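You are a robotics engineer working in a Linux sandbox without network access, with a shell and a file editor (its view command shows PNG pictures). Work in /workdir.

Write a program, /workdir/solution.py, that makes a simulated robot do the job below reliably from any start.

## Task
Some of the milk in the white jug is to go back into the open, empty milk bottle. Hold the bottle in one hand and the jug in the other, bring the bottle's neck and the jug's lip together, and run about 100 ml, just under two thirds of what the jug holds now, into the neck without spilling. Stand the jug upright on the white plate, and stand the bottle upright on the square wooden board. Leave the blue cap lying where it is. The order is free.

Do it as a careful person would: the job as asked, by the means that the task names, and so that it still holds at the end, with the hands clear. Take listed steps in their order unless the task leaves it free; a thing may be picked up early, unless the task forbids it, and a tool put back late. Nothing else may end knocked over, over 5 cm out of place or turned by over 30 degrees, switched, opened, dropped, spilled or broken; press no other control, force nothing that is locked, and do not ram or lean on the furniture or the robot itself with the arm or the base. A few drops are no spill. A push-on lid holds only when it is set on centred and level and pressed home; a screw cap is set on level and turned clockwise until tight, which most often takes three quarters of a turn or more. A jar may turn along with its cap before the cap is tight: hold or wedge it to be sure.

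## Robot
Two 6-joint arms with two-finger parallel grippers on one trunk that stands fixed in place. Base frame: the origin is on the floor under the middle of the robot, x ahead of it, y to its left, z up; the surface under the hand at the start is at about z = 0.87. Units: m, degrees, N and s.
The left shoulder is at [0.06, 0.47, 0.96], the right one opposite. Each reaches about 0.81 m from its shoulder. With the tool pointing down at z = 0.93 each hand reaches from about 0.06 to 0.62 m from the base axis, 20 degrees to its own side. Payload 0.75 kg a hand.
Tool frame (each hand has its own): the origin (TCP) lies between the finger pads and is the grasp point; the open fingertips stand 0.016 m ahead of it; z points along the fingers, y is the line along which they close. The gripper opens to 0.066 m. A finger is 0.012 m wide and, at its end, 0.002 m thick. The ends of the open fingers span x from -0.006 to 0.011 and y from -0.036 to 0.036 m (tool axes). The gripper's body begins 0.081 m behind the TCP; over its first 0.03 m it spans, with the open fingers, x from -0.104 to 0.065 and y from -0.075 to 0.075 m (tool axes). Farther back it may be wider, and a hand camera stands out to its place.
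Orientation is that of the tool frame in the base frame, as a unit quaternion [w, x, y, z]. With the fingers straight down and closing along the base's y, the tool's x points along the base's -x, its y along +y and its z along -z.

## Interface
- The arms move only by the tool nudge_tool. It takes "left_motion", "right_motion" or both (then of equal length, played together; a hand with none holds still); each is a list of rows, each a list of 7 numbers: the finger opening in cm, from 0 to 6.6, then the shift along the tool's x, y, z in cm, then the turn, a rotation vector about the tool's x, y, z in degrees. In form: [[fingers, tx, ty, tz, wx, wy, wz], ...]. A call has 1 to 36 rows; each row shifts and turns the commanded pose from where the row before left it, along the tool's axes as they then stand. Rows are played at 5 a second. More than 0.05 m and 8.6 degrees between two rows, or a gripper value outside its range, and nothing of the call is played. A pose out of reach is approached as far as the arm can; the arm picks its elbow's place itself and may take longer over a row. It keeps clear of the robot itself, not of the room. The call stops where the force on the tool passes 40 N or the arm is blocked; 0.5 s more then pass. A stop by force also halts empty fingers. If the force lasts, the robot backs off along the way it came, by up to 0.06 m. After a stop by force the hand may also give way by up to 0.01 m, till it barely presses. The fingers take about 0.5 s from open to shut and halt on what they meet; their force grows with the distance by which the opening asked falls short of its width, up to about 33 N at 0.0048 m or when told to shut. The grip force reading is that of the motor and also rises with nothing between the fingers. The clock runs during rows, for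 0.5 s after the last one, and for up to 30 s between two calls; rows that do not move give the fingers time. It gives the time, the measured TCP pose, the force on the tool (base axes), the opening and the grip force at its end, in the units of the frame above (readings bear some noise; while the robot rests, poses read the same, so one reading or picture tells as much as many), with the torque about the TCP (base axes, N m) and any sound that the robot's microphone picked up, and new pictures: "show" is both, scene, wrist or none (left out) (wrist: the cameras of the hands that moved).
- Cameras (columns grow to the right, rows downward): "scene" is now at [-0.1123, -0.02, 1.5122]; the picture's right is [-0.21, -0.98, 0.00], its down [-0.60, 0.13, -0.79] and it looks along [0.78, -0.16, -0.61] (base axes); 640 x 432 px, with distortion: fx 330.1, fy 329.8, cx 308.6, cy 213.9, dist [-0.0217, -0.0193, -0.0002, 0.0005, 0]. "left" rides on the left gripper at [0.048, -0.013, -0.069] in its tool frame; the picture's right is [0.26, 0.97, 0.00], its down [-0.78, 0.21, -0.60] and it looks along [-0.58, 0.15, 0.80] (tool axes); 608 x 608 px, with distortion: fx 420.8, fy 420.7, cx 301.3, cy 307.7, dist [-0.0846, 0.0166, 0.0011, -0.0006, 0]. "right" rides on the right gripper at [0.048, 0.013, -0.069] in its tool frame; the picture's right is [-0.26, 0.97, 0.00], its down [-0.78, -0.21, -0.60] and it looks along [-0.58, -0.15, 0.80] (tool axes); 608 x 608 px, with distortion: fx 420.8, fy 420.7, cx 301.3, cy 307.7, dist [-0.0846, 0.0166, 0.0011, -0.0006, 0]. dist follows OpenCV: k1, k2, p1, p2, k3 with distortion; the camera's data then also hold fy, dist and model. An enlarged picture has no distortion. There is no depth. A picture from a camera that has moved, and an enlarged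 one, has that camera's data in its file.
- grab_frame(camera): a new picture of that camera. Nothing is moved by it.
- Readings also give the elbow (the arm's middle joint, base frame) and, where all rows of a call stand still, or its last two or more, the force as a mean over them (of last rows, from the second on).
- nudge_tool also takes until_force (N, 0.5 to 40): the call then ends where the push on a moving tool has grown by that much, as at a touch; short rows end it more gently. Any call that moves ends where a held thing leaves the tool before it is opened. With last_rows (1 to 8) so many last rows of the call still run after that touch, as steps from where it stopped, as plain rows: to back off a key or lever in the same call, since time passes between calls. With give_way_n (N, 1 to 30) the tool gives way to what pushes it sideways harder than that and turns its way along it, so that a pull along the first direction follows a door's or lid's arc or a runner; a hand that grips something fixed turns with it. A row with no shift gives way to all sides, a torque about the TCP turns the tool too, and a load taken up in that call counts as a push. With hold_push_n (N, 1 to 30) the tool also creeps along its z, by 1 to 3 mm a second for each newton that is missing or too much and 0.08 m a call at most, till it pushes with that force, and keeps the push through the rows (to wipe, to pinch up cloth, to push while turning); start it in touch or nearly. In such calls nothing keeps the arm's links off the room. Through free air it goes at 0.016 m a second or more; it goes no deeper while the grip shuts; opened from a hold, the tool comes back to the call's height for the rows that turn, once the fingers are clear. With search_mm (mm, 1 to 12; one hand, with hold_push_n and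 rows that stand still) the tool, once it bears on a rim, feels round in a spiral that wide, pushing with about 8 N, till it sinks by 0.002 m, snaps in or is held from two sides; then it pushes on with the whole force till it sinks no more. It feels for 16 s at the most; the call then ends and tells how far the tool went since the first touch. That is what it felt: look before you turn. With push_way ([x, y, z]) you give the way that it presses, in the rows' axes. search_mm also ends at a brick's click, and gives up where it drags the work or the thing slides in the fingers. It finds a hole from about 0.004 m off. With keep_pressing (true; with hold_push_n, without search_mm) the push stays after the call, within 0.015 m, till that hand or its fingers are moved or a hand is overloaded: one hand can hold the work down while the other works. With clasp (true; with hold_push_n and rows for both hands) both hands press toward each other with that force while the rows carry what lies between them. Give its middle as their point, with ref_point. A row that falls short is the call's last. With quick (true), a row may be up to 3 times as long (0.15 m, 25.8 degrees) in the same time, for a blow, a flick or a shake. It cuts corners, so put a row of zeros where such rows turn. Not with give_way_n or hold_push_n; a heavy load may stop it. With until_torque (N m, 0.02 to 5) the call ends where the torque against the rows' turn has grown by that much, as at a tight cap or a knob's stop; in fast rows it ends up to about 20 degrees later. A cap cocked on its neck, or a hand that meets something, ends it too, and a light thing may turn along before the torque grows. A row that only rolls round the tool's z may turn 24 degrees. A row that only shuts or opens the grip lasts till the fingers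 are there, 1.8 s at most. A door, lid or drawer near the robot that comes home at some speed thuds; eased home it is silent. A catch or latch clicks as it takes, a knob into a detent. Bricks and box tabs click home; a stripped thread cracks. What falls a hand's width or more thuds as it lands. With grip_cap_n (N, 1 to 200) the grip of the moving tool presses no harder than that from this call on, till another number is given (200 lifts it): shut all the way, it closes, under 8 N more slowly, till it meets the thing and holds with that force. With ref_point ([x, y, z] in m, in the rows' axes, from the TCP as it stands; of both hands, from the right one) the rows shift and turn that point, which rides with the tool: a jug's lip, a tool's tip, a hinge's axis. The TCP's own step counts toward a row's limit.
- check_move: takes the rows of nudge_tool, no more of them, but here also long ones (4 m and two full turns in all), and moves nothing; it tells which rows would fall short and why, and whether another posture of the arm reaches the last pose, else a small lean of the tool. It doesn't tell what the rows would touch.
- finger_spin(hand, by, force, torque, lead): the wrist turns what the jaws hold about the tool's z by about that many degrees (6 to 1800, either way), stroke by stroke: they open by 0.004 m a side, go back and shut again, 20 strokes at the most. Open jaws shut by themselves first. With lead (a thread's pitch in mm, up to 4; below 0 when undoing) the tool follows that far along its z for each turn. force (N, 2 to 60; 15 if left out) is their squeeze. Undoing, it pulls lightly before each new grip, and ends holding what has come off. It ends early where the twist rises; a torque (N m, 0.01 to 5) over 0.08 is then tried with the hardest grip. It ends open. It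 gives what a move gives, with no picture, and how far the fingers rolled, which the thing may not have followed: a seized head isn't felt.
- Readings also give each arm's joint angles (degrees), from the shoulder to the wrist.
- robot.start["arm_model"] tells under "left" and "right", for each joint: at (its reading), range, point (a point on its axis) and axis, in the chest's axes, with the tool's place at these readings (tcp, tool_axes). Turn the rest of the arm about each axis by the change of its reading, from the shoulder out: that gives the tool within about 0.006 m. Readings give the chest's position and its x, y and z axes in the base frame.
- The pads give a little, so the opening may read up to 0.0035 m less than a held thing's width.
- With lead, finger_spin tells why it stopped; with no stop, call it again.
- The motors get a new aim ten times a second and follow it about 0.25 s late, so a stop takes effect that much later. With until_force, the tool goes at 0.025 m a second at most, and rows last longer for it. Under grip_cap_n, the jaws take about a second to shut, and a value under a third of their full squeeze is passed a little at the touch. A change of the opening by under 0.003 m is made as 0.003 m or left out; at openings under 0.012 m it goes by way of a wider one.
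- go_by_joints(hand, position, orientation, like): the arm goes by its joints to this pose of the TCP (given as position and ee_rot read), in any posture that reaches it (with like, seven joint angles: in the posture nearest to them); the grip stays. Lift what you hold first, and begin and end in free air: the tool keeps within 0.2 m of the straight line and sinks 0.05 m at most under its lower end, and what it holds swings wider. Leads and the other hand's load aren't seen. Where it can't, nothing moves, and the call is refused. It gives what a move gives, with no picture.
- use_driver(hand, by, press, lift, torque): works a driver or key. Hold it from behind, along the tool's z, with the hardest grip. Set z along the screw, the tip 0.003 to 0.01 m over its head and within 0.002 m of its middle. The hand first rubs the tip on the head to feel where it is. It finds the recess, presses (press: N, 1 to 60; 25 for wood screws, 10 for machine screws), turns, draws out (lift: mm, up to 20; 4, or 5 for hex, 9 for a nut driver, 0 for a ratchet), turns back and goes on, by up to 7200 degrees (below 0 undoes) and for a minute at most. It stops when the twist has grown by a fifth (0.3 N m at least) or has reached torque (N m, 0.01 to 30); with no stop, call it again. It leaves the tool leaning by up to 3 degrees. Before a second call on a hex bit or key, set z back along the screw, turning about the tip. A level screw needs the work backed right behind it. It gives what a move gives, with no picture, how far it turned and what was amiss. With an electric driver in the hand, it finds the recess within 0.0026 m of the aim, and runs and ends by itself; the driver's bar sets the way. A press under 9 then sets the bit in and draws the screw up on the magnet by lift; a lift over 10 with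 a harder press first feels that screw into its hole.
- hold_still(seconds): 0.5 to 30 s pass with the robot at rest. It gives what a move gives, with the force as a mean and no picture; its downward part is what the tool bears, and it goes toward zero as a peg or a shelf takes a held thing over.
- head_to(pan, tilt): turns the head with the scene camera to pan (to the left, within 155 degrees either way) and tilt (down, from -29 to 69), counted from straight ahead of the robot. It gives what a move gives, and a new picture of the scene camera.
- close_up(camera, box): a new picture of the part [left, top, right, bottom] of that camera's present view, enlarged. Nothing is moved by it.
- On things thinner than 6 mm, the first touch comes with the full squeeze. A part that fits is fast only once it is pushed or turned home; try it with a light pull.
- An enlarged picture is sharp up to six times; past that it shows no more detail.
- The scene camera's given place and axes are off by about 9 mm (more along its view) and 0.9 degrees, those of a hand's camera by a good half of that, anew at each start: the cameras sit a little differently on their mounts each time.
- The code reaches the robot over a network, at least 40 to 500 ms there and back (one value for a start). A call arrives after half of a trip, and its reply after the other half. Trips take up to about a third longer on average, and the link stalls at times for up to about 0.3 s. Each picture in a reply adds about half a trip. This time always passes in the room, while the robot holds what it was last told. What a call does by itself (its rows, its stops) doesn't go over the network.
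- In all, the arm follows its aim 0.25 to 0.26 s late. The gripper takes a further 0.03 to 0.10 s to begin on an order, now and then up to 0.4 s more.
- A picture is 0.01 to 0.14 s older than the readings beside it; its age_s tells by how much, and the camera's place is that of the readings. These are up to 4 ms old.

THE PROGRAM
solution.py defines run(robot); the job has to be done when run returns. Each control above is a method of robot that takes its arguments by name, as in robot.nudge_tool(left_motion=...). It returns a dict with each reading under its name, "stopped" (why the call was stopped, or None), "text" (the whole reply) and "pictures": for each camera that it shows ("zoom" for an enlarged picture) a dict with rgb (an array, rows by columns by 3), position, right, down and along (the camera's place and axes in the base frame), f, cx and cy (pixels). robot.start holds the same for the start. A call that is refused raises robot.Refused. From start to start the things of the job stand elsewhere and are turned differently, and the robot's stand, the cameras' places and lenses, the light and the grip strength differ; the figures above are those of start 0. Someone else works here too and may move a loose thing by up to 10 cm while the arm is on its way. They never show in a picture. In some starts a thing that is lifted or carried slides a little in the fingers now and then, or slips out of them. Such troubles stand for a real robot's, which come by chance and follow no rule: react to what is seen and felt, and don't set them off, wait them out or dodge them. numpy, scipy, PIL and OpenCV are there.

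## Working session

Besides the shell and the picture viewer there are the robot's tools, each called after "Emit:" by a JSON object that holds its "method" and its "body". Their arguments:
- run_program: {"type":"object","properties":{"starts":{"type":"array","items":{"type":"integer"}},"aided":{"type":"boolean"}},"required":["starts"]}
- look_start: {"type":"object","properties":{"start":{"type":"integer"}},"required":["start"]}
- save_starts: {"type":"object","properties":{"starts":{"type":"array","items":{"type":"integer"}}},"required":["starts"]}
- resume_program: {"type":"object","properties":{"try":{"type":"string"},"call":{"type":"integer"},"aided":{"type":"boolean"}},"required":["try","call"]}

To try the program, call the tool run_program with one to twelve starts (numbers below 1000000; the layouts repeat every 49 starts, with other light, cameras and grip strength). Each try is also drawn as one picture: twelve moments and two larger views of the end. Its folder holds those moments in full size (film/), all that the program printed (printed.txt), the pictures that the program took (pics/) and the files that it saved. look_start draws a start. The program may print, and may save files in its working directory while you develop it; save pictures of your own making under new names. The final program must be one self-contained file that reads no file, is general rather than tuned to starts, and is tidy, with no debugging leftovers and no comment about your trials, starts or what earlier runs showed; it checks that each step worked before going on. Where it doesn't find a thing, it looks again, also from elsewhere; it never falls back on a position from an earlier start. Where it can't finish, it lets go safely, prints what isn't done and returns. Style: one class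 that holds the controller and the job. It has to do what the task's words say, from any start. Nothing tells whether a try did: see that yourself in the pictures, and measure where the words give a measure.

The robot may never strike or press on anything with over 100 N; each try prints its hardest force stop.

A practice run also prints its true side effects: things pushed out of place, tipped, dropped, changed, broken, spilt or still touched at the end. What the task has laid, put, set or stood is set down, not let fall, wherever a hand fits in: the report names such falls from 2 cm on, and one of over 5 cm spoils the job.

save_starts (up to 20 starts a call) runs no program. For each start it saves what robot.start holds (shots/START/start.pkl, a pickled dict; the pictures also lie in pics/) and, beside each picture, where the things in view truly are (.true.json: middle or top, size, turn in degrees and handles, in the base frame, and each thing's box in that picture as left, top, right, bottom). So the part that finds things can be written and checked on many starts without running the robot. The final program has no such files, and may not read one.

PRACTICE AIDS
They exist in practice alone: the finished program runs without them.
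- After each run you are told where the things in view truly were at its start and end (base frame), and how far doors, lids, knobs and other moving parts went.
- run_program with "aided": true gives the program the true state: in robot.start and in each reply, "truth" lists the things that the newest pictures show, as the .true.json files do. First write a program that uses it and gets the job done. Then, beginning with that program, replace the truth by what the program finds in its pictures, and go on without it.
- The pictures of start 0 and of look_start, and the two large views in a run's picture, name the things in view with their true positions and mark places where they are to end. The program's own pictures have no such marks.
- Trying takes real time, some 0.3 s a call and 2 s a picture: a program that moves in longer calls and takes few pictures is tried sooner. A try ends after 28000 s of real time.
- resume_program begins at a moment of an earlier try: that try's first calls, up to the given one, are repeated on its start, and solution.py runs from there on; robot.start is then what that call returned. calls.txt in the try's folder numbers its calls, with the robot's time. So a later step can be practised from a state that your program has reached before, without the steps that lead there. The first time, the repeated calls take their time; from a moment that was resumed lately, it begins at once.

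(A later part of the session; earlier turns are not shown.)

View /workdir/dev/v.png

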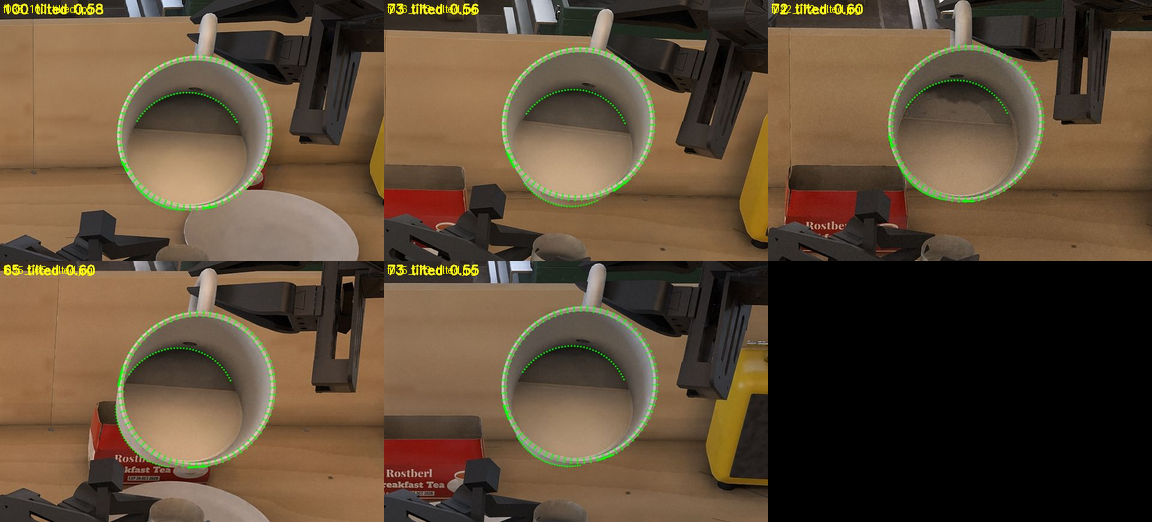

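```bash
cd /workdir; ls; wc -l job.py
```

```text
__pycache__
core.py
dev
job.py
lib.py
pics
runs
shots
solution.py
start0
vis.py
1180 job.py
```

```bash
cd /workdir; sed -n 1,420p job.py
```

```text
"""Pours 100 ml from the jug into the milk bottle, then stands the bottle on the board and the jug on the plate."""
import cv2
import numpy as np
from scipy.ndimage import gaussian_filter1d, maximum_filter1d, median_filter

UP = np.array([0.0, 0.0, 1.0])
HANDS = ("left", "right")
JOINTS = [0, 1, 3, 4, 5, 6]            # the readings hold one joint that never turns
DEAD_BAND = np.array([0.15, 0.95, 0.3, 0.15, 0.3, 0.2])   # degrees by which friction holds each joint back
ARM_DOUBT = np.array([1.2, 0.8, 0.8, 4, 1.2, 3.5, 0.009, 0.009, 0.004])   # of each joint's reading (degrees) and the arm's place (m)

TABLE = 0.87
JUG_RADIUS, JUG_HEIGHT = 0.05, 0.13
JUG_HANDLE = np.array([(0.048, -0.0241), (0.068, -0.0229), (0.076, -0.0271), (0.08, -0.0351),
                       (0.08, -0.0824), (0.077, -0.0899), (0.071, -0.0952), (0.048, -0.1036)])
JUG_DEPTH, JUG_BORE, JUG_FLOOR = 0.126, 0.047, 0.045      # inside: depth, radius at the rim and at the floor
BAR_RADIUS = 0.0054
NECK_RADIUS, BOTTLE_HEIGHT = 0.018, 0.24
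PLATE_RADIUS, PLATE_HEIGHT, PLATE_FLOOR = 0.0997, 0.02, 0.006
BOARD_SIDE, BOARD_HEIGHT = 0.1595, 0.018
HEIGHT = dict(jug=JUG_HEIGHT, bottle=BOTTLE_HEIGHT, plate=PLATE_HEIGHT, board=BOARD_HEIGHT)
HAND_FOR = dict(jug="right", plate="right", bottle="left", board="left")
FOUND = 0.42                           # the least score at which an outline counts as seen
PATIENCE = 9                           # how many setbacks end the job

AMOUNT = 100.0                         # ml
LIP = np.array([-0.0485, 0, 0])        # in the jug's frame, opposite the handle
LOOP = np.array([0.08, 0, -0.05])      # where the fingers close on the handle
HANDLE_YAW = -57                       # the handle's best direction, counted from the right arm's line
POUR_PLACE = np.array([0.39, -0.10, 1.14])                # of the bottle's mouth, with the jug facing the head
POUR_YAW = 172
JUG_WAITS = np.array([0.42, -0.33, 1.06])


def unit(v):
    v = np.asarray(v, float)
    return v / np.maximum(np.linalg.norm(v, axis=-1, keepdims=True), 1e-12)


def matrix(rotvec):
    return cv2.Rodrigues(np.asarray(rotvec, float))[0]


def rotvec(R):
    return cv2.Rodrigues(R)[0].ravel()


def turn(axis, degrees):
    return matrix(unit(axis) * np.radians(degrees))


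def heading(yaw):
    return np.array([np.cos(np.radians(yaw)), np.sin(np.radians(yaw)), 0.0])


def yaw_of(v):
    return np.degrees(np.arctan2(v[1], v[0]))


def wrap(degrees):
    return (degrees + 180) % 360 - 180


def tilt_of(R):
    return np.degrees(np.arccos(np.clip(R[2, 2], -1, 1)))


def leaning(axis):
    """The shortest turn that takes the vertical to this axis."""
    return turn(np.cross(UP, axis), np.degrees(np.arccos(np.clip(axis[2], -1, 1))))


def upright(R):
    return turn(UP, yaw_of(R[:, 0]))


def tool(yaw, pitch, roll=0):
    """Fingers toward yaw and pitched down; the camera is beneath them at roll 0, on top at 180."""
    z = heading(yaw) * np.cos(np.radians(pitch)) - UP * np.sin(np.radians(pitch))
    y = heading(yaw + 90)
    return np.column_stack([np.cross(y, z), y, z]) @ turn(UP, roll)


def arc(radius, z, angles):
    """Points and tangents of a level circle."""
    c, s = np.cos(angles), np.sin(angles)
    return np.c_[radius * c, radius * s, z + 0 * c], np.c_[-s, c, 0 * c]


def line(a, b, count):
    a, b = np.asarray(a, float), np.asarray(b, float)
    return np.linspace(a, b, count), np.tile(unit(b - a), (count, 1))


def joined(parts):
    return np.vstack([p for p, _ in parts]), np.vstack([t for _, t in parts])


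class MilkPourer:
    def __init__(self, robot):
        start = robot.start
        self.robot, self.state = robot, start
        self.arm = {hand: self.read_arm_model(start, hand) for hand in HANDS}
        self.opening = {hand: 6.6 for hand in HANDS}
        self.mount = {hand: self.calibrate_camera(hand, start["pictures"][hand]) for hand in HANDS}
        self.head, self.scene = None, None                  # the head camera's correction and its newest view
        self.hold, self.origin = {}, {}                     # for each hand: its thing's pose in it, and where that stood
        self.seen = {}                                      # where each thing last stood
        self.full = None
        self.to_do = ["pour the milk", "stand the bottle on the board", "stand the jug on the plate"]

    # -------------------------------------------------------------------- the job

    def run(self):
        steps, troubles = dict(zip(self.to_do, (self.pour, self.stand_bottle, self.stand_jug))), []
        while len(troubles) < PATIENCE:
            try:
                if troubles:
                    self.recover(afresh=troubles[-1] in troubles[:-1])
                for thing in HEIGHT:
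                    if thing not in self.seen:
                        self.find(thing)
                while self.to_do:
                    steps[self.to_do[0]]()
                    del self.to_do[0]
                print("The job is done.")
                return
            except (RuntimeError, self.robot.Refused) as trouble:
                print("Trouble:", trouble)
                troubles.append(str(trouble))
        self.give_up()

    def recover(self, afresh):
        """Bring a held jug upright, put the bottle back (afresh, the jug too), and take the empty hands away."""
        self.jug_aside()
        self.put_back("left")
        if afresh or not self.holding("right"):
            self.put_back("right")

    def give_up(self):
        for step in (self.jug_aside, lambda: self.put_back("left"), lambda: self.put_back("right")):
            try:
                step()
            except (RuntimeError, self.robot.Refused) as trouble:
                print("Trouble:", trouble)
        print("Not done:", "; ".join(self.to_do))

    def put_back(self, hand):
        if self.holding(hand):
            (p, R), (at, _) = self.origin[hand], self.held(hand)
            if np.linalg.norm(p - at) > 0.015:
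                self.carry(hand, np.r_[p[:2], max(at[2], p[2] + 0.025)], R)
            self.carry(hand, p - 0.003 * UP, R, step=0.006)
        self.withdraw(hand)

    def holding(self, hand):
        return hand in self.hold and self.gripping(hand)

    def gripping(self, hand):
        low, high = dict(left=(0.028, 0.043), right=(0.006, 0.016))[hand]
        return low < self.state[hand + "_width"] < high

    def held(self, hand):
        (p, R), (at, axes) = self.pose(hand), self.hold[hand]
        return p + R @ at, R @ axes

    def note(self, hand, p, R):
        """Keep this as the present pose of the thing in the hand."""
        at, axes = self.pose(hand)
        self.hold[hand] = axes.T @ (p - at), axes.T @ R

    def hand_for(self, hand, p, R):
        at, axes = self.hold[hand]
        return p - R @ axes.T @ at, R @ axes.T

    def carry(self, hand, p, R, step=0.02, angle=5, **more):
        self.go(hand, *self.hand_for(hand, p, R), step=step, angle=angle, **more)
        if not self.gripping(hand):
            raise RuntimeError("the %s hand has lost its hold" % hand)

    def withdraw(self, hand):
        """Open the hand, draw it back and up, and bring it home."""
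        home = self.arm[hand]["at"]
        self.hold.pop(hand, None)
        if np.abs(self.joints(hand) - home).max() < 4:
            return
        if self.opening[hand] < 3:
            self.grip(hand, 6.6 if hand == "left" else 3.2, grip_cap_n=200)
        p, R = self.pose(hand)
        if p[2] < 1.16:
            inward = -heading(self.azimuth(hand, p))
            for ways, step in (([-0.055 * R[:, 2] + up * UP for up in (0, 0.02)], 0.012),
                               ([-0.07 * R[:, 2] + max(1.16 - p[2], 0.04) * UP + k * inward for k in (0, 0.04, 0.08, 0.12)], 0.03)):
                way = next((way for way in ways if self.reaches(hand, [(p + way, R)], self.joints(hand))), None)
                if way is not None:
                    self.go(hand, p + way, R, step=step)
        self.opening[hand] = 6.6
        self.swing(hand, home)

    # -------------------------------------------------------------------- the jug

    def take_jug(self):
        """Turn the jug till its handle suits the right arm, then put a finger through the loop and grip."""
        G = tool(90, 22)
        for _ in range(4):
            p, R = self.find("jug")
            if self.suits(p, R, 21):
                first, steep = p + R @ [0.03, -0.115, 0.025], R @ tool(90, 45)
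                self.swing("right", self.posture("right", first + 0.03 * UP, steep, [0, 0, 115, 60, 70, -100]))
                self.go("right", first, steep)
                p, R = self.sight_jug(R, 46)
                if self.suits(p, R, 31):
                    break
                self.withdraw("right")
            self.turn_jug(p, R)
        else:
            raise RuntimeError("the jug's handle will not come round")
        self.go("right", p + R @ (LOOP - 0.065 * G[:, 2] + [-0.012, 0, 0]), R @ G)
        p, R = self.learn("jug", *self.sight("right", self.jug_outline, p, R, 0.006, 2, 1.5, 0.33))
        self.opening["right"] = 3.0
        for back, within in ((0.035, 0.003), (-0.002, 0.002)):
            self.go("right", p + R @ (LOOP - 0.003 * G[:, 0] - back * G[:, 2]), R @ G, within, step=0.011)
        self.grip("right", 0, 5)
        if not self.gripping("right"):
            raise RuntimeError("the fingers have missed the jug's handle")
        p, R = self.sight("right", self.jug_outline, p, R, 0.004, 0.7, 2, 0.28)
        self.origin["right"] = p, upright(R)
        self.note("right", *self.origin["right"])

    def suits(self, p, R, slack):
        return abs(wrap(yaw_of(R[:, 0]) - self.azimuth("right", p) - HANDLE_YAW)) < slack and self.range("right", p) < 0.52 + slack / 1000

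    def turn_jug(self, p, R):
        """Pinch the jug's rim from above, and set the jug down within good reach with its handle turned."""
        azimuth, far = self.azimuth("right", p), self.range("right", p) > 0.49
        shift = self.free_place(p) - p
        side = next(azimuth + a for a in (-90, -130, -55) if abs(wrap(azimuth + a - yaw_of(R[:, 0]))) > 33)
        G = R.T @ tool(side + 90, 62 if far else 90)
        pinch = R.T @ heading(side) * (JUG_BORE + 0.0012) - 0.012 * UP
        first = p + R @ (0.5 * pinch - 0.095 * G[:, 2] + 0.025 * G[:, 0])
        self.swing("right", self.posture("right", first, R @ G, [azimuth, 20, 70, 0, 90, azimuth - side - 90]))
        p, seen = self.sight_jug(R, 40)
        spin = wrap(yaw_of(R.T @ seen[:, 0]))
        if abs(wrap(yaw_of(pinch) - spin)) < 22:
            raise RuntimeError("the jug's handle is in the fingers' way")
        self.opening["right"] = 4.0
        self.go("right", p + R @ (pinch - 0.045 * G[:, 2]), R @ G, 0.003, step=0.02)
        p, _ = self.learn("jug", *self.sight("right", self.body_outline, p, R, 0.004, 1.5, 0, 0.33))
        self.go("right", p + R @ pinch, R @ G, 0.002, step=0.012)
        self.grip("right", 0, 5)
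        if not 0.001 < self.state["right_width"] < 0.008:
            raise RuntimeError("the fingers have missed the jug's rim")
        at, axes = self.pose("right")
        middle = axes.T @ (p - at)
        wanted = wrap(self.azimuth("right", p + shift) + HANDLE_YAW - yaw_of(seen[:, 0]))
        for by in wanted * np.linspace(1, 0, 13):
            turned = turn(UP, by) @ axes
            end = p + shift - turned @ middle
            poses = [(at + 0.025 * UP, axes), (at + shift + 0.025 * UP, axes), (end + 0.025 * UP, turned), (end - 0.002 * UP, turned)]
            if self.reaches("right", poses + [(end - 0.055 * turned[:, 2], turned)], self.joints("right"), middle):
                break
        try:
            for pose, step in zip(poses, (0.01, 0.015, 0.015, 0.007)):
                self.go("right", *pose, step=step, angle=6, about=middle)
        except RuntimeError:
            if self.state["right_width"] > 0.001:
                p, R = self.pose("right")
                self.go("right", np.r_[p[:2], at[2]], R, step=0.007)
            raise
        self.seen["jug"] = p + shift
        self.withdraw("right")

    def free_place(self, jug):
        """The place nearest to the jug where the right hand can turn it clear of the bottle, plate and cap."""
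        bench = self.bench(TABLE + 0.01, 0.01)
        shade = self.sample(self.shade(self.scene), self.project(self.scene, bench))
        blue = bench[shade[:, 2] - shade[:, 0] > 0.9]
        places = np.vstack([jug, self.bench(jug[2], 0.01)])
        cost = np.linalg.norm(places - jug, axis=1)
        for things, room in ((self.seen["bottle"], 0.23), (self.seen["plate"], 0.17), (blue, 0.07)):
            gaps = np.linalg.norm((places[:, None] - np.reshape(things, (-1, 3)))[..., :2], axis=2)
            cost += 5 * np.maximum(room - gaps.min(1, initial=1), 0)
        cost += 5 * np.maximum(self.range("right", places) - 0.46, 0) + 5 * np.maximum(min(0.34, jug[0]) - places[:, 0], 0)
        return places[cost.argmin()]

    def watch_jug(self, shift, lean):
        """Find the held jug with the head camera; gives the picture and the jug's pose in it."""
        p, R = self.held("right")
        view = self.zoom("scene", self.scene, p - (0.02 + 0.04 * R[2, 2]) * R[:, 2], 0.12 + 0.03 * R[2, 2])
        outline = self.tilted_outline if 48 < tilt_of(R) < 60 else self.body_outline
        for wider in (1, 3):
            at, axes, score = self.fit(view, outline, p, R, wider * shift, wider * lean, 0, p + R @ LOOP,
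                                       50 * wider ** 0.7, 4 * wider, 0.52)
            if score > FOUND:
                return view, at, R @ leaning(R.T @ axes[:, 2])
        raise RuntimeError("the held jug is not to be seen")

    def track_jug(self, shift, lean):
        self.note("right", *self.watch_jug(shift, lean)[1:])

    def jug_aside(self):
        """Bring a held jug upright to where it waits, to the right of the bottle."""
        if not self.holding("right"):
            return
        p, R = self.held("right")
        waiting = JUG_WAITS, turn(UP, POUR_YAW + 170)
        if tilt_of(R) > 25:
            self.bring_lip(-0.02, 0.035, min(tilt_of(R), 52), step=0.006, angle=2)
            self.bring_lip(-0.06, 0.06, 28, side=0.08, step=0.015, angle=3)
            self.carry("right", JUG_WAITS + [0.06, 0.03, 0.08], waiting[1], angle=3)
        elif p[2] < JUG_WAITS[2] - 0.01:
            self.carry("right", np.r_[p[:2], JUG_WAITS[2]], R, step=0.012)
        self.carry("right", *waiting, step=0.015)

    def stand_jug(self):
        if "right" not in self.hold:
            self.find("plate")
            self.take_jug()
            self.jug_aside()
        self.track_jug(0.012, 3)
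        for _ in range(3):
            plate = self.seen["plate"]
            goal = plate + (PLATE_FLOOR - PLATE_HEIGHT + JUG_HEIGHT) * UP
            for yaw in (-55, -65, -75, -85, -95):
                R = turn(UP, self.azimuth("right", goal) + yaw)
                poses = [self.hand_for("right", goal + way, R) for way in (0.04 * UP, 0.012 * unit(goal))]
                if self.reaches("right", poses, self.joints("right")):
                    break
            self.carry("right", goal + 0.035 * UP, R)
            self.track_jug(0.008, 2)
            if np.linalg.norm((self.find("plate")[0] - plate)[:2]) < 0.012:
                break
        else:
            raise RuntimeError("the plate does not stay where it is")
        self.carry("right", goal + 0.015 * UP, R, step=0.01, within=0.003)
        self.track_jug(0.003, 1)
        self.carry("right", goal - 0.003 * UP, R, step=0.005)
        self.seen["jug"] = goal
        self.withdraw("right")
        self.check_stands("jug", "plate")

    def check_stands(self, thing, base):
        off = np.linalg.norm((self.find(thing)[0] - self.find(base)[0])[:2])
        print("The %s stands %.0f mm from the middle of the %s." % (thing, 1000 * off, base))
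        if off > 0.035:
            raise RuntimeError("the %s does not stand on the %s" % (thing, base))

    # ----------------------------------------------------------------- the bottle

    def take_bottle(self):
        """Grip the bottle by its neck, from the side and with the camera on top."""
        p, _ = self.find("bottle")
        azimuth = self.azimuth("left", p)
        for yaw, pitch in ((20, 15), (45, 15), (8, 12), (0, 4)):
            G = tool(azimuth + yaw, pitch, 180)
            q, short = self.inverse("left", p + 0.08 * UP - 0.11 * G[:, 2], G, [-azimuth, 0, 110, -60, 30, -110])
            if short < 0.002 and self.reaches("left", [(p - back * G[:, 2], G) for back in (0.07, -0.015)], q):
                break
        self.swing("left", q)
        p, R = self.learn("bottle", *self.sight("left", self.neck_outline, self.confirm("bottle"), np.eye(3), 0.05, 4, 0, 0.47))
        for back, span, lean in ((0.07, 0.02, 3), (0.035, 0.003, 1.5)):
            self.go("left", p - 0.006 * UP - back * G[:, 2], G, 0.005)
            p, R = self.learn("bottle", *self.sight("left", self.neck_outline, p, R, span, lean, 0, 0.45))
        self.go("left", p - 0.006 * UP - G @ [0.003, 0, 0.006], G, 0.002, step=0.012)
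        self.grip("left", 0, 6, grip_cap_n=15)
        if not self.gripping("left"):
            raise RuntimeError("the fingers have missed the bottle's neck")
        self.origin["left"] = self.sight("left", self.neck_outline, p, R, 0.003, 1, 0, 0.35)[0], R
        self.note("left", *self.origin["left"])

    def track_neck(self, view):
        """Find the held bottle's mouth, which may have slid down in the fingers; tells whether it was seen."""
        if not self.gripping("left"):
            raise RuntimeError("the left hand has lost its hold")
        p, R = self.held("left")
        for drop, shift, lean, tries in ((0, 0.001, 1, 1), (0.003, 0.002, 2, 3), (0.008, 0.002, 2, 3), (0.013, 0.002, 2, 3)):
            at, axes, score = self.fit(view, self.neck_outline, p - drop * UP, R, shift, lean, 0, None, 16000 * shift, tries, 0.52)
            if score > 0.5:
                self.note("left", at, R @ leaning(R.T @ axes[:, 2]))
                return True
        return False

    def check_neck(self):
        if not self.track_neck(self.look("left")):
            raise RuntimeError("the held bottle's neck is not to be seen")
        self.check_slide()

    def check_slide(self):
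        if self.held("left")[0][2] < self.pose("left")[0][2] + 0.0015:
            raise RuntimeError("the bottle has slid down in the fingers")

    def bottle_to(self, p, yaws, **pace):
        """Carry the upright bottle's mouth there, with the hand turned from its arm's line by the first yaw that reaches."""
        axes = self.hold["left"][1].T
        for yaw in yaws:
            R = turn(UP, self.azimuth("left", p) + yaw - yaw_of(axes[:, 2]))
            at, G = self.hand_for("left", p, R)
            if self.reaches("left", [(at, G), (at - 0.06 * G[:, 2], G)], self.joints("left")):
                break
        self.carry("left", p, R, **pace)

    def lift_bottle(self):
        """Begin slowly, so that fingers which lie on the neck's flare can close up on the neck."""
        p, R = self.held("left")
        way = UP - 0.4 * heading(self.azimuth("left", p))
        self.carry("left", p + 0.009 * way, R, step=0.0009)
        self.check_neck()
        self.carry("left", p + 0.03 * way, R, step=0.008)

    def stand_bottle(self):
        if "left" not in self.hold:
            self.find("board")
            self.take_bottle()
            self.lift_bottle()
        for _ in range(3):
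            board = self.seen["board"]
            goal = board + BOTTLE_HEIGHT * UP
            p, R = self.held("left")
            self.carry("left", np.r_[p[:2], goal[2] + 0.02], R)
            self.bottle_to(goal + 0.02 * UP, (20, 40, 60, 0))
```

```bash
cd /workdir; sed -n 420,800p job.py
```

```text
            self.bottle_to(goal + 0.02 * UP, (20, 40, 60, 0))
            if np.linalg.norm((self.find("board")[0] - board)[:2]) < 0.012:
                break
        else:
            raise RuntimeError("the board does not stay where it is")
        self.seen["bottle"], self.origin["left"] = goal, (goal, upright(self.held("left")[1]))
        self.track_neck(self.look("left"))
        self.carry("left", goal - 0.003 * UP, self.origin["left"][1], step=0.005)
        self.withdraw("left")
        self.check_stands("bottle", "board")

    # ------------------------------------------------------------------- pouring

    def pour(self):
        if "right" not in self.hold:
            self.take_jug()
        self.take_bottle()
        self.jug_aside()
        self.track_jug(0.012, 3)
        self.lift_bottle()
        self.bottle_to(POUR_PLACE, (20, 10), within=0.006)
        self.grip("left", 0, 1)
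        self.check_neck()
        self.carry("right", JUG_WAITS + [0.06, 0.03, 0.08], turn(UP, POUR_YAW + 180))
        self.bring_lip(-0.06, 0.06, 28, side=0.08, step=0.02, angle=3)
        self.bring_lip(-0.04, 0.045, 43, step=0.015, angle=2)
        self.track_jug(0.008, 3)
        left = self.gauge()
        self.full = self.full or left
        extra = 0.0
        for _ in range(3):
            if self.full - left > AMOUNT - 9:
                break
            rest = max(self.full - AMOUNT, 0)
            self.run_out(self.brim_tilt(left + 15), self.brim_tilt(rest) + extra)
            left = self.gauge()
            extra += self.brim_tilt(rest) - self.brim_tilt(left)
        print("Poured %.0f of %.0f ml." % (self.full - left, self.full))
        if self.full - left < AMOUNT - 15:
            raise RuntimeError("too little milk has run out")
        self.jug_aside()

    def bring_lip(self, ahead, above, tilt, side=0.0, **pace):
        """Tilt the jug about its lip while that goes to a place counted from the middle of the bottle's mouth."""
        R = turn(heading(POUR_YAW + 90), tilt) @ turn(UP, POUR_YAW + 180)
        lip = self.held("left")[0] + ahead * heading(POUR_YAW) + side * heading(POUR_YAW + 90) + above * UP
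        at, axes = self.hold["right"]
        self.carry("right", lip - R @ LIP, R, about=at + axes @ LIP, **pace)

    def lip_over_neck(self, tilt, spare=0.0, **pace):
        """The lip just past the mouth's middle, as low as the jug's wall allows over the neck's edge."""
        self.bring_lip(0.0015, 0.006 + spare + (NECK_RADIUS + 0.002) / np.tan(np.radians(tilt)), tilt, **pace)

    @staticmethod
    def lowest(p, R):
        return p + unit(R[:, 2] * R[2, 2] - UP) * -LIP[0]

    def track_lip(self, widths):
        """Find the neck and the lip with the left hand's camera, searching ever wider; tells whether the lip was seen."""
        view = self.look("left")
        self.track_neck(view)
        self.check_slide()
        p, R = self.held("right")
        lip = self.lowest(p, R)
        for shift in widths:
            at, axes, score = self.fit(view, self.body_outline, p, R, shift, 1 + 200 * shift, pivot=lip,
                                       reach=10 + 14000 * shift, tries=int(1 + 1500 * shift), good=0.5)
            if score > FOUND:
                self.note("right", p + self.lowest(at, axes) - lip, R)
                return True
        return False

    def track_tilt(self):
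        """Take the jug's tilt from the head camera, and leave its lip where the left hand's camera saw it."""
        lip = self.lowest(*self.held("right"))
        _, p, R = self.watch_jug(0.004, 1)
        self.note("right", p + lip - self.lowest(p, R), R)

    def run_out(self, first, last):
        """Tilt the jug over the neck, degree by degree, and bring it back when the milk has stopped running."""
        for short, spare, widths in ((8, 0.006, (0.005,)), (5, 0.002, (0.003, 0.006)), (2, 0, (0.002, 0.005))):
            self.lip_over_neck(first - short, spare, step=0.005, angle=1.5)
            seen = self.track_lip(widths)
        if not seen:
            raise RuntimeError("the jug's lip is not to be seen")
        tilts = np.linspace(first - 1, last, int(np.ceil(last - first)) + 2)
        try:
            for k, tilt in enumerate(tilts):
                if (len(tilts) - k) % 4 == 2:
                    self.track_tilt()
                self.lip_over_neck(tilt, angle=0.5)
                if not self.track_lip((0.001, 0.004)):
                    self.track_tilt()
            self.call("hold_still", seconds=3)
        finally:
            self.lip_over_neck(tilt_of(self.held("right")[1]) - 4, 0.001, angle=2)
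            self.call("hold_still", seconds=1)
            self.lip_over_neck(60, 0.008, step=0.005, angle=2)

    def gauge(self):
        """The ml in the jug, from where the milk's edge crosses its floor while it faces the head."""
        readings = []
        for tilt in (55, 53, 56, 54):
            self.bring_lip(-0.015, 0.032, tilt, step=0.008, angle=1.5)
            self.call("hold_still", seconds=0.6)
            view, p, R = self.watch_jug(0.004, 1.5)
            self.note("right", p, R)
            edge, sharpness = self.milk_edge(view, p, R)
            if sharpness > 0.012:
                readings.append(self.volume(edge, tilt_of(R)))
            if len(readings) > 1 and abs(readings[-1] - readings[-2]) < 8:
                return np.mean(readings[-2:])
        raise RuntimeError("the milk's edge is not to be seen")

    def brim_tilt(self, volume):
        """The tilt at which the jug just keeps this much; the milk stands a little over the lip."""
        tilts = np.arange(89.0, 45, -0.5)
        edges = JUG_DEPTH / np.tan(np.radians(tilts)) - JUG_BORE + 0.0013 / np.sin(np.radians(tilts))
        return np.interp(volume, [self.volume(edge, tilt) for edge, tilt in zip(edges, tilts)], tilts)

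    @staticmethod
    def volume(edge, tilt):
        """The ml in the jug at this tilt when the milk's edge crosses the floor that far above its middle."""
        height = (np.arange(200) + 0.5) / 200
        radius = JUG_FLOOR + (JUG_BORE - JUG_FLOOR) * height
        s = np.clip((edge - height * JUG_DEPTH / np.tan(np.radians(tilt))) / radius, -1, 1)
        return 1e6 * JUG_DEPTH * np.mean(radius ** 2 * (np.arccos(-s) + s * np.sqrt(1 - s * s)))

    def milk_edge(self, view, p, R):
        """Where the milk's edge crosses the floor of the tilted jug, and how sharp it is."""
        slope = unit(R[2] * [1, 1, 0])
        offsets, best = np.arange(-0.034, 0.034, 0.0002), (0.0, 0.0)
        for skew in np.arange(-4, 4.1, 1):
            side = turn(UP, 90 + skew) @ slope
            grid = offsets[:, None, None] * slope + np.linspace(-0.024, 0.024, 49)[:, None] * side - JUG_DEPTH * UP
            shades = self.sample(view["log"], self.project(view, p + grid @ R.T)).mean((1, 2))
            fall = -gaussian_filter1d(shades, 2, order=1, mode="nearest")
            fall -= median_filter(fall, 41, mode="nearest")
            best = max(best, (fall.max(), offsets[fall.argmax()]))
        return best[1], best[0]

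    # -------------------------------------------------------------------- finding

    def find(self, thing):
        """The pose of a standing thing: where it was last seen, else anywhere on the bench, else from other viewpoints."""
        hand = HAND_FOR[thing]
        low, half, least = dict(jug=(0.06, 0.14, FOUND), bottle=(0.01, 0.1, 0.5), plate=(0, 0.15, FOUND), board=(0.01, 0.17, 0.33))[thing]
        for camera, pan in (("scene", 0), ("scene", 14), ("scene", -14), (hand, 0)):
            view = self.look_around(pan)
            if camera != "scene" and hand in self.hold:
                break
            view = self.covered(view, thing) if camera == "scene" else self.survey(hand)
            rough = self.head is None or camera != "scene"
            for p, R in self.candidates(view, thing):
                close = self.zoom(camera, view, p - low * UP, half)
                close = self.covered(close, thing) if camera == "scene" else close
                p, R, score = self.fit(close, self.outline(thing), p, R, 0.02 if rough else 0.008, 1 if rough or thing == "jug" else 0.5,
                                       4 * (thing == "board"), reach=40, tries=3, good=0.55)
                if score < least or self.colour_share(view, thing, p[None])[0] < 0.4:
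                    continue
                if thing == "jug":
                    R = R @ turn(UP, yaw_of(R.T @ (p - view["eye"])))
                    p, R = self.with_handle(close, p, R, 180)
                    if self.head is None and camera == "scene":
                        p, R = self.level_head(p, R)
                self.look_around(0, again=False)
                self.seen[thing] = p
                return p, upright(R)
        raise RuntimeError("the %s is not to be seen" % thing)

    def covered(self, view, thing):
        """A head picture with the arms masked, and for the sake of a flat thing the jug and the bottle too."""
        rods = []
        for hand, tall in zip(HANDS, ("bottle", "jug")):
            p, R = self.pose(hand)
            body, wrist = p - 0.11 * R[:, 2], p - 0.2 * R[:, 2]
            rods += [(self.state[hand + "_elbow"], wrist, 0.045), (wrist, body, 0.06), (body, p, 0.025)]
            if thing in ("plate", "board") and tall in self.seen:
                top = self.held(hand)[0] if hand in self.hold else self.seen[tall]
                rods.append((top - 0.02 * UP, top - (HEIGHT[tall] - 0.025) * UP, 0.058))
        hidden = np.zeros(view["log"].shape[:2], np.uint8)
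        for a, b, radius in rods:
            for point in np.linspace(a, b, 14):
                depth = (point - view["eye"]) @ view["axes"][:, 2]
                if depth > 0.15:
                    cv2.circle(hidden, tuple(map(int, self.project(view, point))), int(radius * view["f"] / depth), 1, -1)
        return dict(view, hidden=hidden)

    def look_around(self, pan, again=True):
        """A picture from the head camera, turned to the bench."""
        if np.abs(np.subtract(self.state["head pan, tilt"], (pan, 41))).max() > 1.5:
            reply = self.call("head_to", pan=pan, tilt=41)
        elif again:
            reply = self.call("grab_frame", camera="scene")
        else:
            return self.scene
        view = self.view(reply["pictures"]["scene"])
        shift, axes = self.head or (np.zeros(3), np.eye(3))
        self.scene = dict(view, eye=view["eye"] + view["axes"] @ shift, axes=view["axes"] @ axes)
        return self.scene

    def survey(self, hand):
        """A picture of the bench from a raised hand."""
        side = 1 if hand == "left" else -1
        self.swing(hand, self.posture(hand, np.array([0.3, 0.24 * side, 1.18]), tool(-45 * side, 100), self.arm[hand]["at"]))
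        return self.look(hand)

    def level_head(self, p, R):
        """Correct the head camera so that the jug, seen at this pose, stands upright on the bench."""
        eye, axes, level = self.scene["eye"], self.scene["axes"], leaning(R[:, 2]).T
        ray = level @ (p - eye)
        shift = ray * (TABLE + JUG_HEIGHT - eye[2] - ray[2]) / ray[2]
        self.head = axes.T @ shift, axes.T @ level @ axes
        self.scene.update(eye=eye + shift, axes=level @ axes)
        return eye + shift + ray, level @ R

    def sight(self, hand, outline, p, R, span, lean, spin, least, view=None):
        """A thing's pose as the hand's camera sees it, within about `span` metres of where it is expected."""
        view = view or self.look(hand)
        if span > 0.01:
            p, R, score = self.seek(view, outline, p, R, span, lean, spin)
        else:
            p, R, score = self.fit(view, outline, p, R, span, lean, spin, self.pose(hand)[0], 13000 * span, 8, 0.55)
        if score < least:
            raise RuntimeError("the %s hand's camera does not see what it expects" % hand)
        return p, R

    def sight_jug(self, R, slack):
        p, view = self.confirm("jug"), self.look("right")
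        p, R = self.sight("right", self.body_outline, p, R, 0.05, 4, 0, 0.38, view)
        return self.learn("jug", *self.with_handle(view, p, R, slack))

    def confirm(self, thing):
        """Where a thing stands now that the hand has come near, unless the arm hides it."""
        before = self.seen[thing]
        try:
            self.find(thing)
        except RuntimeError as trouble:
            print("Going by the hand's camera alone, as", trouble)
        if np.linalg.norm(self.seen[thing] - before) > 0.015:
            raise RuntimeError("the %s has been moved" % thing)
        return self.seen[thing]

    def learn(self, thing, p, R):
        """Correct an arm's model, so that its camera sees this thing upright and where the head sees it; gives its pose then."""
        hand = HAND_FOR[thing]
        arm, (at, axes) = self.arm[hand], self.pose(hand)
        J = np.radians(self.forward(hand, self.joints(hand))[2])
        H = np.block([[J[:3] + np.cross(J[3:].T, p - at).T, np.eye(3)], [J[3:5], np.zeros((2, 3))]])
        miss = np.r_[self.seen[thing] - p, np.cross(R[:, 2], UP)[:2]]
        weight = np.linalg.inv(H @ arm["doubt"] @ H.T + np.diag([0.003, 0.003, 0.003, 0.014, 0.014]) ** 2)
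        if miss @ weight @ miss < 30:
            gain = arm["doubt"] @ H.T @ weight
            arm["error"] += gain @ miss
            arm["doubt"] -= gain @ H @ arm["doubt"]
        now, turned = self.pose(hand)
        return now + turned @ axes.T @ (p - at), upright(turned @ axes.T @ R)

    def with_handle(self, view, p, R, span):
        """The jug's pose, its handle being sought within `span` degrees; one that does not show is behind the jug."""
        yaws, merits = np.arange(-span, span + 1, 2), []
        tensor = self.edge_tensor(view, p)
        for yaw in yaws:
            Q = R @ turn(UP, yaw)
            P, T = self.handle_outline(Q.T @ (view["eye"] - p))
            merit, seen = self.edge_merit(view, tensor, p + P @ Q.T, T @ Q.T) if len(P) else (np.zeros(0), False)
            merits.append(((merit - 0.35) * seen).sum() - 2 * np.any(seen) - abs(yaw) / 200)
        R = R @ turn(UP, yaws[np.argmax(merits)])
        return self.fit(view, self.jug_outline, p, R, 0.002, 1, 1.5, reach=12)[:2]

    def outline(self, thing):
        return dict(jug=self.body_outline, bottle=self.neck_outline, plate=self.plate_outline, board=self.board_outline)[thing]

    @staticmethod
    def bench(z, pitch):
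        return np.stack(np.meshgrid(np.arange(0.26, 0.8, pitch), np.arange(-0.52, 0.58, pitch), [z]), -1).reshape(-1, 3)

    def in_sight(self, view, pixels):
        seen = ((pixels > 2) & (pixels < np.array(view["log"].shape[1::-1]) - 3)).all(-1)
        return seen & (self.sample(view["hidden"], pixels) == 0) if "hidden" in view else seen

    def shade(self, view):
        """The picture's colours, as logarithms, against those of the bench's wood."""
        bench = self.bench(TABLE, 0.015)
        pixels = self.project(view, bench[(np.abs(bench - [0.5, 0, TABLE]) < [0.2, 0.35, 1]).all(1)])
        wood = np.median(self.sample(view["log"], pixels)[self.in_sight(view, pixels)], axis=0)
        return cv2.GaussianBlur(view["log"], (0, 0), 1) - wood

    def colour_share(self, view, thing, places):
        """How much of the thing, were it at each of these places, would have its colour."""
        shade = self.shade(view)
        pale, light = shade[..., 2] - shade[..., 0], shade[..., 1]
        if thing == "board":
            match = np.clip(-pale / 0.08, 0, 1) * (pale > -0.45) * (np.abs(light) < 0.6)
        else:
            match = np.clip(pale / 0.1 - 0.8, 0, 1) * (light > -0.8)
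        rings = dict(jug=[(0.04, 0), (0.035, -0.05), (0.035, -0.11)],
                     bottle=[(0.01, -0.01), (0.03, -0.06), (0.038, -0.12), (0.038, -0.21)],
                     plate=[(0.085, 0), (0.06, 0), (0.03, 0)], board=[(0.07, 0), (0.04, 0)])[thing]
        body = joined([arc(radius, z, np.arange(10) * np.pi / 5) for radius, z in rings])[0]
        pixels = self.project(view, places[:, None] + body)
        seen = self.in_sight(view, pixels)
        return (self.sample(match.astype(np.float32), pixels) * seen).sum(1) / (0.7 * seen.sum(1) + 0.3 * len(body))

    @staticmethod
    def edge_tensor(view, near):
        """The products of the picture's gradients, at a blur that suits things near this point."""
        blur = max(1.0, 0.0016 * view["f"] / np.linalg.norm(near - view["eye"]))
        smooth = cv2.GaussianBlur(view["log"], (0, 0), 0.7 * blur)
        gy, gx = (blur * np.gradient(smooth, axis=k) for k in (0, 1))
        return cv2.GaussianBlur(np.dstack([(gx * gx).sum(2), (gx * gy).sum(2), (gy * gy).sum(2)]), (0, 0), 0.5 * blur)

    def edge_merit(self, view, tensor, P, T):
        """How well each point of an outline lies on an edge that runs its way, and whether it can be seen."""
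        uv = self.project(view, P)
        tx, ty = np.moveaxis(unit(self.project(view, P + 1e-4 * T) - uv), -1, 0)
        xx, xy, yy = np.moveaxis(self.sample(tensor, uv), -1, 0)
        along = np.maximum(xx * tx * tx + 2 * xy * tx * ty + yy * ty * ty, 0)
        strength = np.maximum(np.sqrt(np.maximum(xx + yy - along, 0)) - 2 * np.sqrt(along), 0)
        seen = self.in_sight(view, uv)
        return seen * strength / (strength + 0.02), seen

    def candidates(self, view, thing):
        """The likeliest poses of a standing thing: the best one near its last place, then the best three on the bench."""
        if thing in self.seen:
            around = np.stack(np.meshgrid(*[np.arange(-0.024, 0.025, 0.003)] * 2, [0]), -1).reshape(-1, 3)
            weights = self.colour_share(view, thing, self.seen[thing] + around) ** 2 / (1 + (around ** 2).sum(1) / 0.03 ** 2)
            yield from self.best_poses(view, thing, self.seen[thing] + around, weights, 1)
        places = self.bench(TABLE + HEIGHT[thing], 0.004)
        share = self.colour_share(view, thing, places)
        keep = np.argsort(-share)[:2500]
        yield from self.best_poses(view, thing, places[keep], share[keep] ** 2, 3)

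    def best_poses(self, view, thing, places, weights, count):
        toward = view["eye"] - places
        if thing == "board":
            turns, eye = np.arange(0, 90, 5)[:, None] + np.zeros(len(places)), UP
        else:
            turns, eye = yaw_of(toward.T)[None], np.array([np.hypot(*toward[:, :2].T).mean(), 0, toward[0, 2]])
        P, T = (part[::2] for part in self.outline(thing)(eye))
        tensor, scores, found = self.edge_tensor(view, places[0]), [], []
        for yaws in turns:
            spin = np.array([turn(UP, -yaw) for yaw in yaws])
            scores.append(weights * self.edge_merit(view, tensor, places[:, None] + P @ spin, T @ spin)[0].mean(1))
        best, scores = np.argmax(scores, 0), np.max(scores, 0)
        for _ in range(count):
            k = scores.argmax()
            found.append((places[k], turn(UP, turns[best[k], k])))
            scores[np.linalg.norm(places - places[k], axis=1) < 0.025] = 0
        return found

    # ---------------------------------------------------------------- kinematics

    def read_arm_model(self, start, hand):
        model = start["arm_model"][hand]
        origin, axes = np.array(start["chest position"]), np.array(start["chest axes"])
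        return dict(at=np.array(model["at"])[JOINTS], range=np.array(model["range"])[JOINTS],
                    axis=unit(np.array(model["axis"])[JOINTS] @ axes),
                    point=origin + np.array(model["point"])[JOINTS] @ axes,
                    tcp=origin + np.array(model["tcp"]) @ axes,
                    axes=matrix(rotvec(np.array(model["tool_axes"]).dot(axes).T @ tool(0, 90).T)) @ tool(0, 90),
                    aim=self.joints(hand), sag=np.zeros(6), band=DEAD_BAND.copy(), way=np.zeros(6),
                    error=np.zeros(9), doubt=np.diag(ARM_DOUBT ** 2))

    def joints(self, hand):
        return np.array(self.state[hand + "_joint angles"])[JOINTS]

    def pose(self, hand):
        return self.forward(hand, self.exact_joints(hand))[:2]

    def forward(self, hand, q, as_read=False):
        """The tool's place and axes at these joint angles, and the Jacobian there."""
        arm, R, t, axes, points = self.arm[hand], np.eye(3), np.zeros(3), [], []
        error = np.zeros(9) if as_read else arm["error"]
        for axis, point, angle in zip(arm["axis"], arm["point"], np.radians(q + error[:6] - arm["at"])):
            axes.append(R @ axis)
            points.append(R @ point + t)
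            Q = matrix(axis * angle)
            R, t = R @ Q, t + R @ (point - Q @ point)
        p, axes = R @ arm["tcp"] + t, np.array(axes)
        return p + error[6:], R @ arm["axes"], np.vstack([np.cross(axes, p - np.array(points)).T, axes.T])
```

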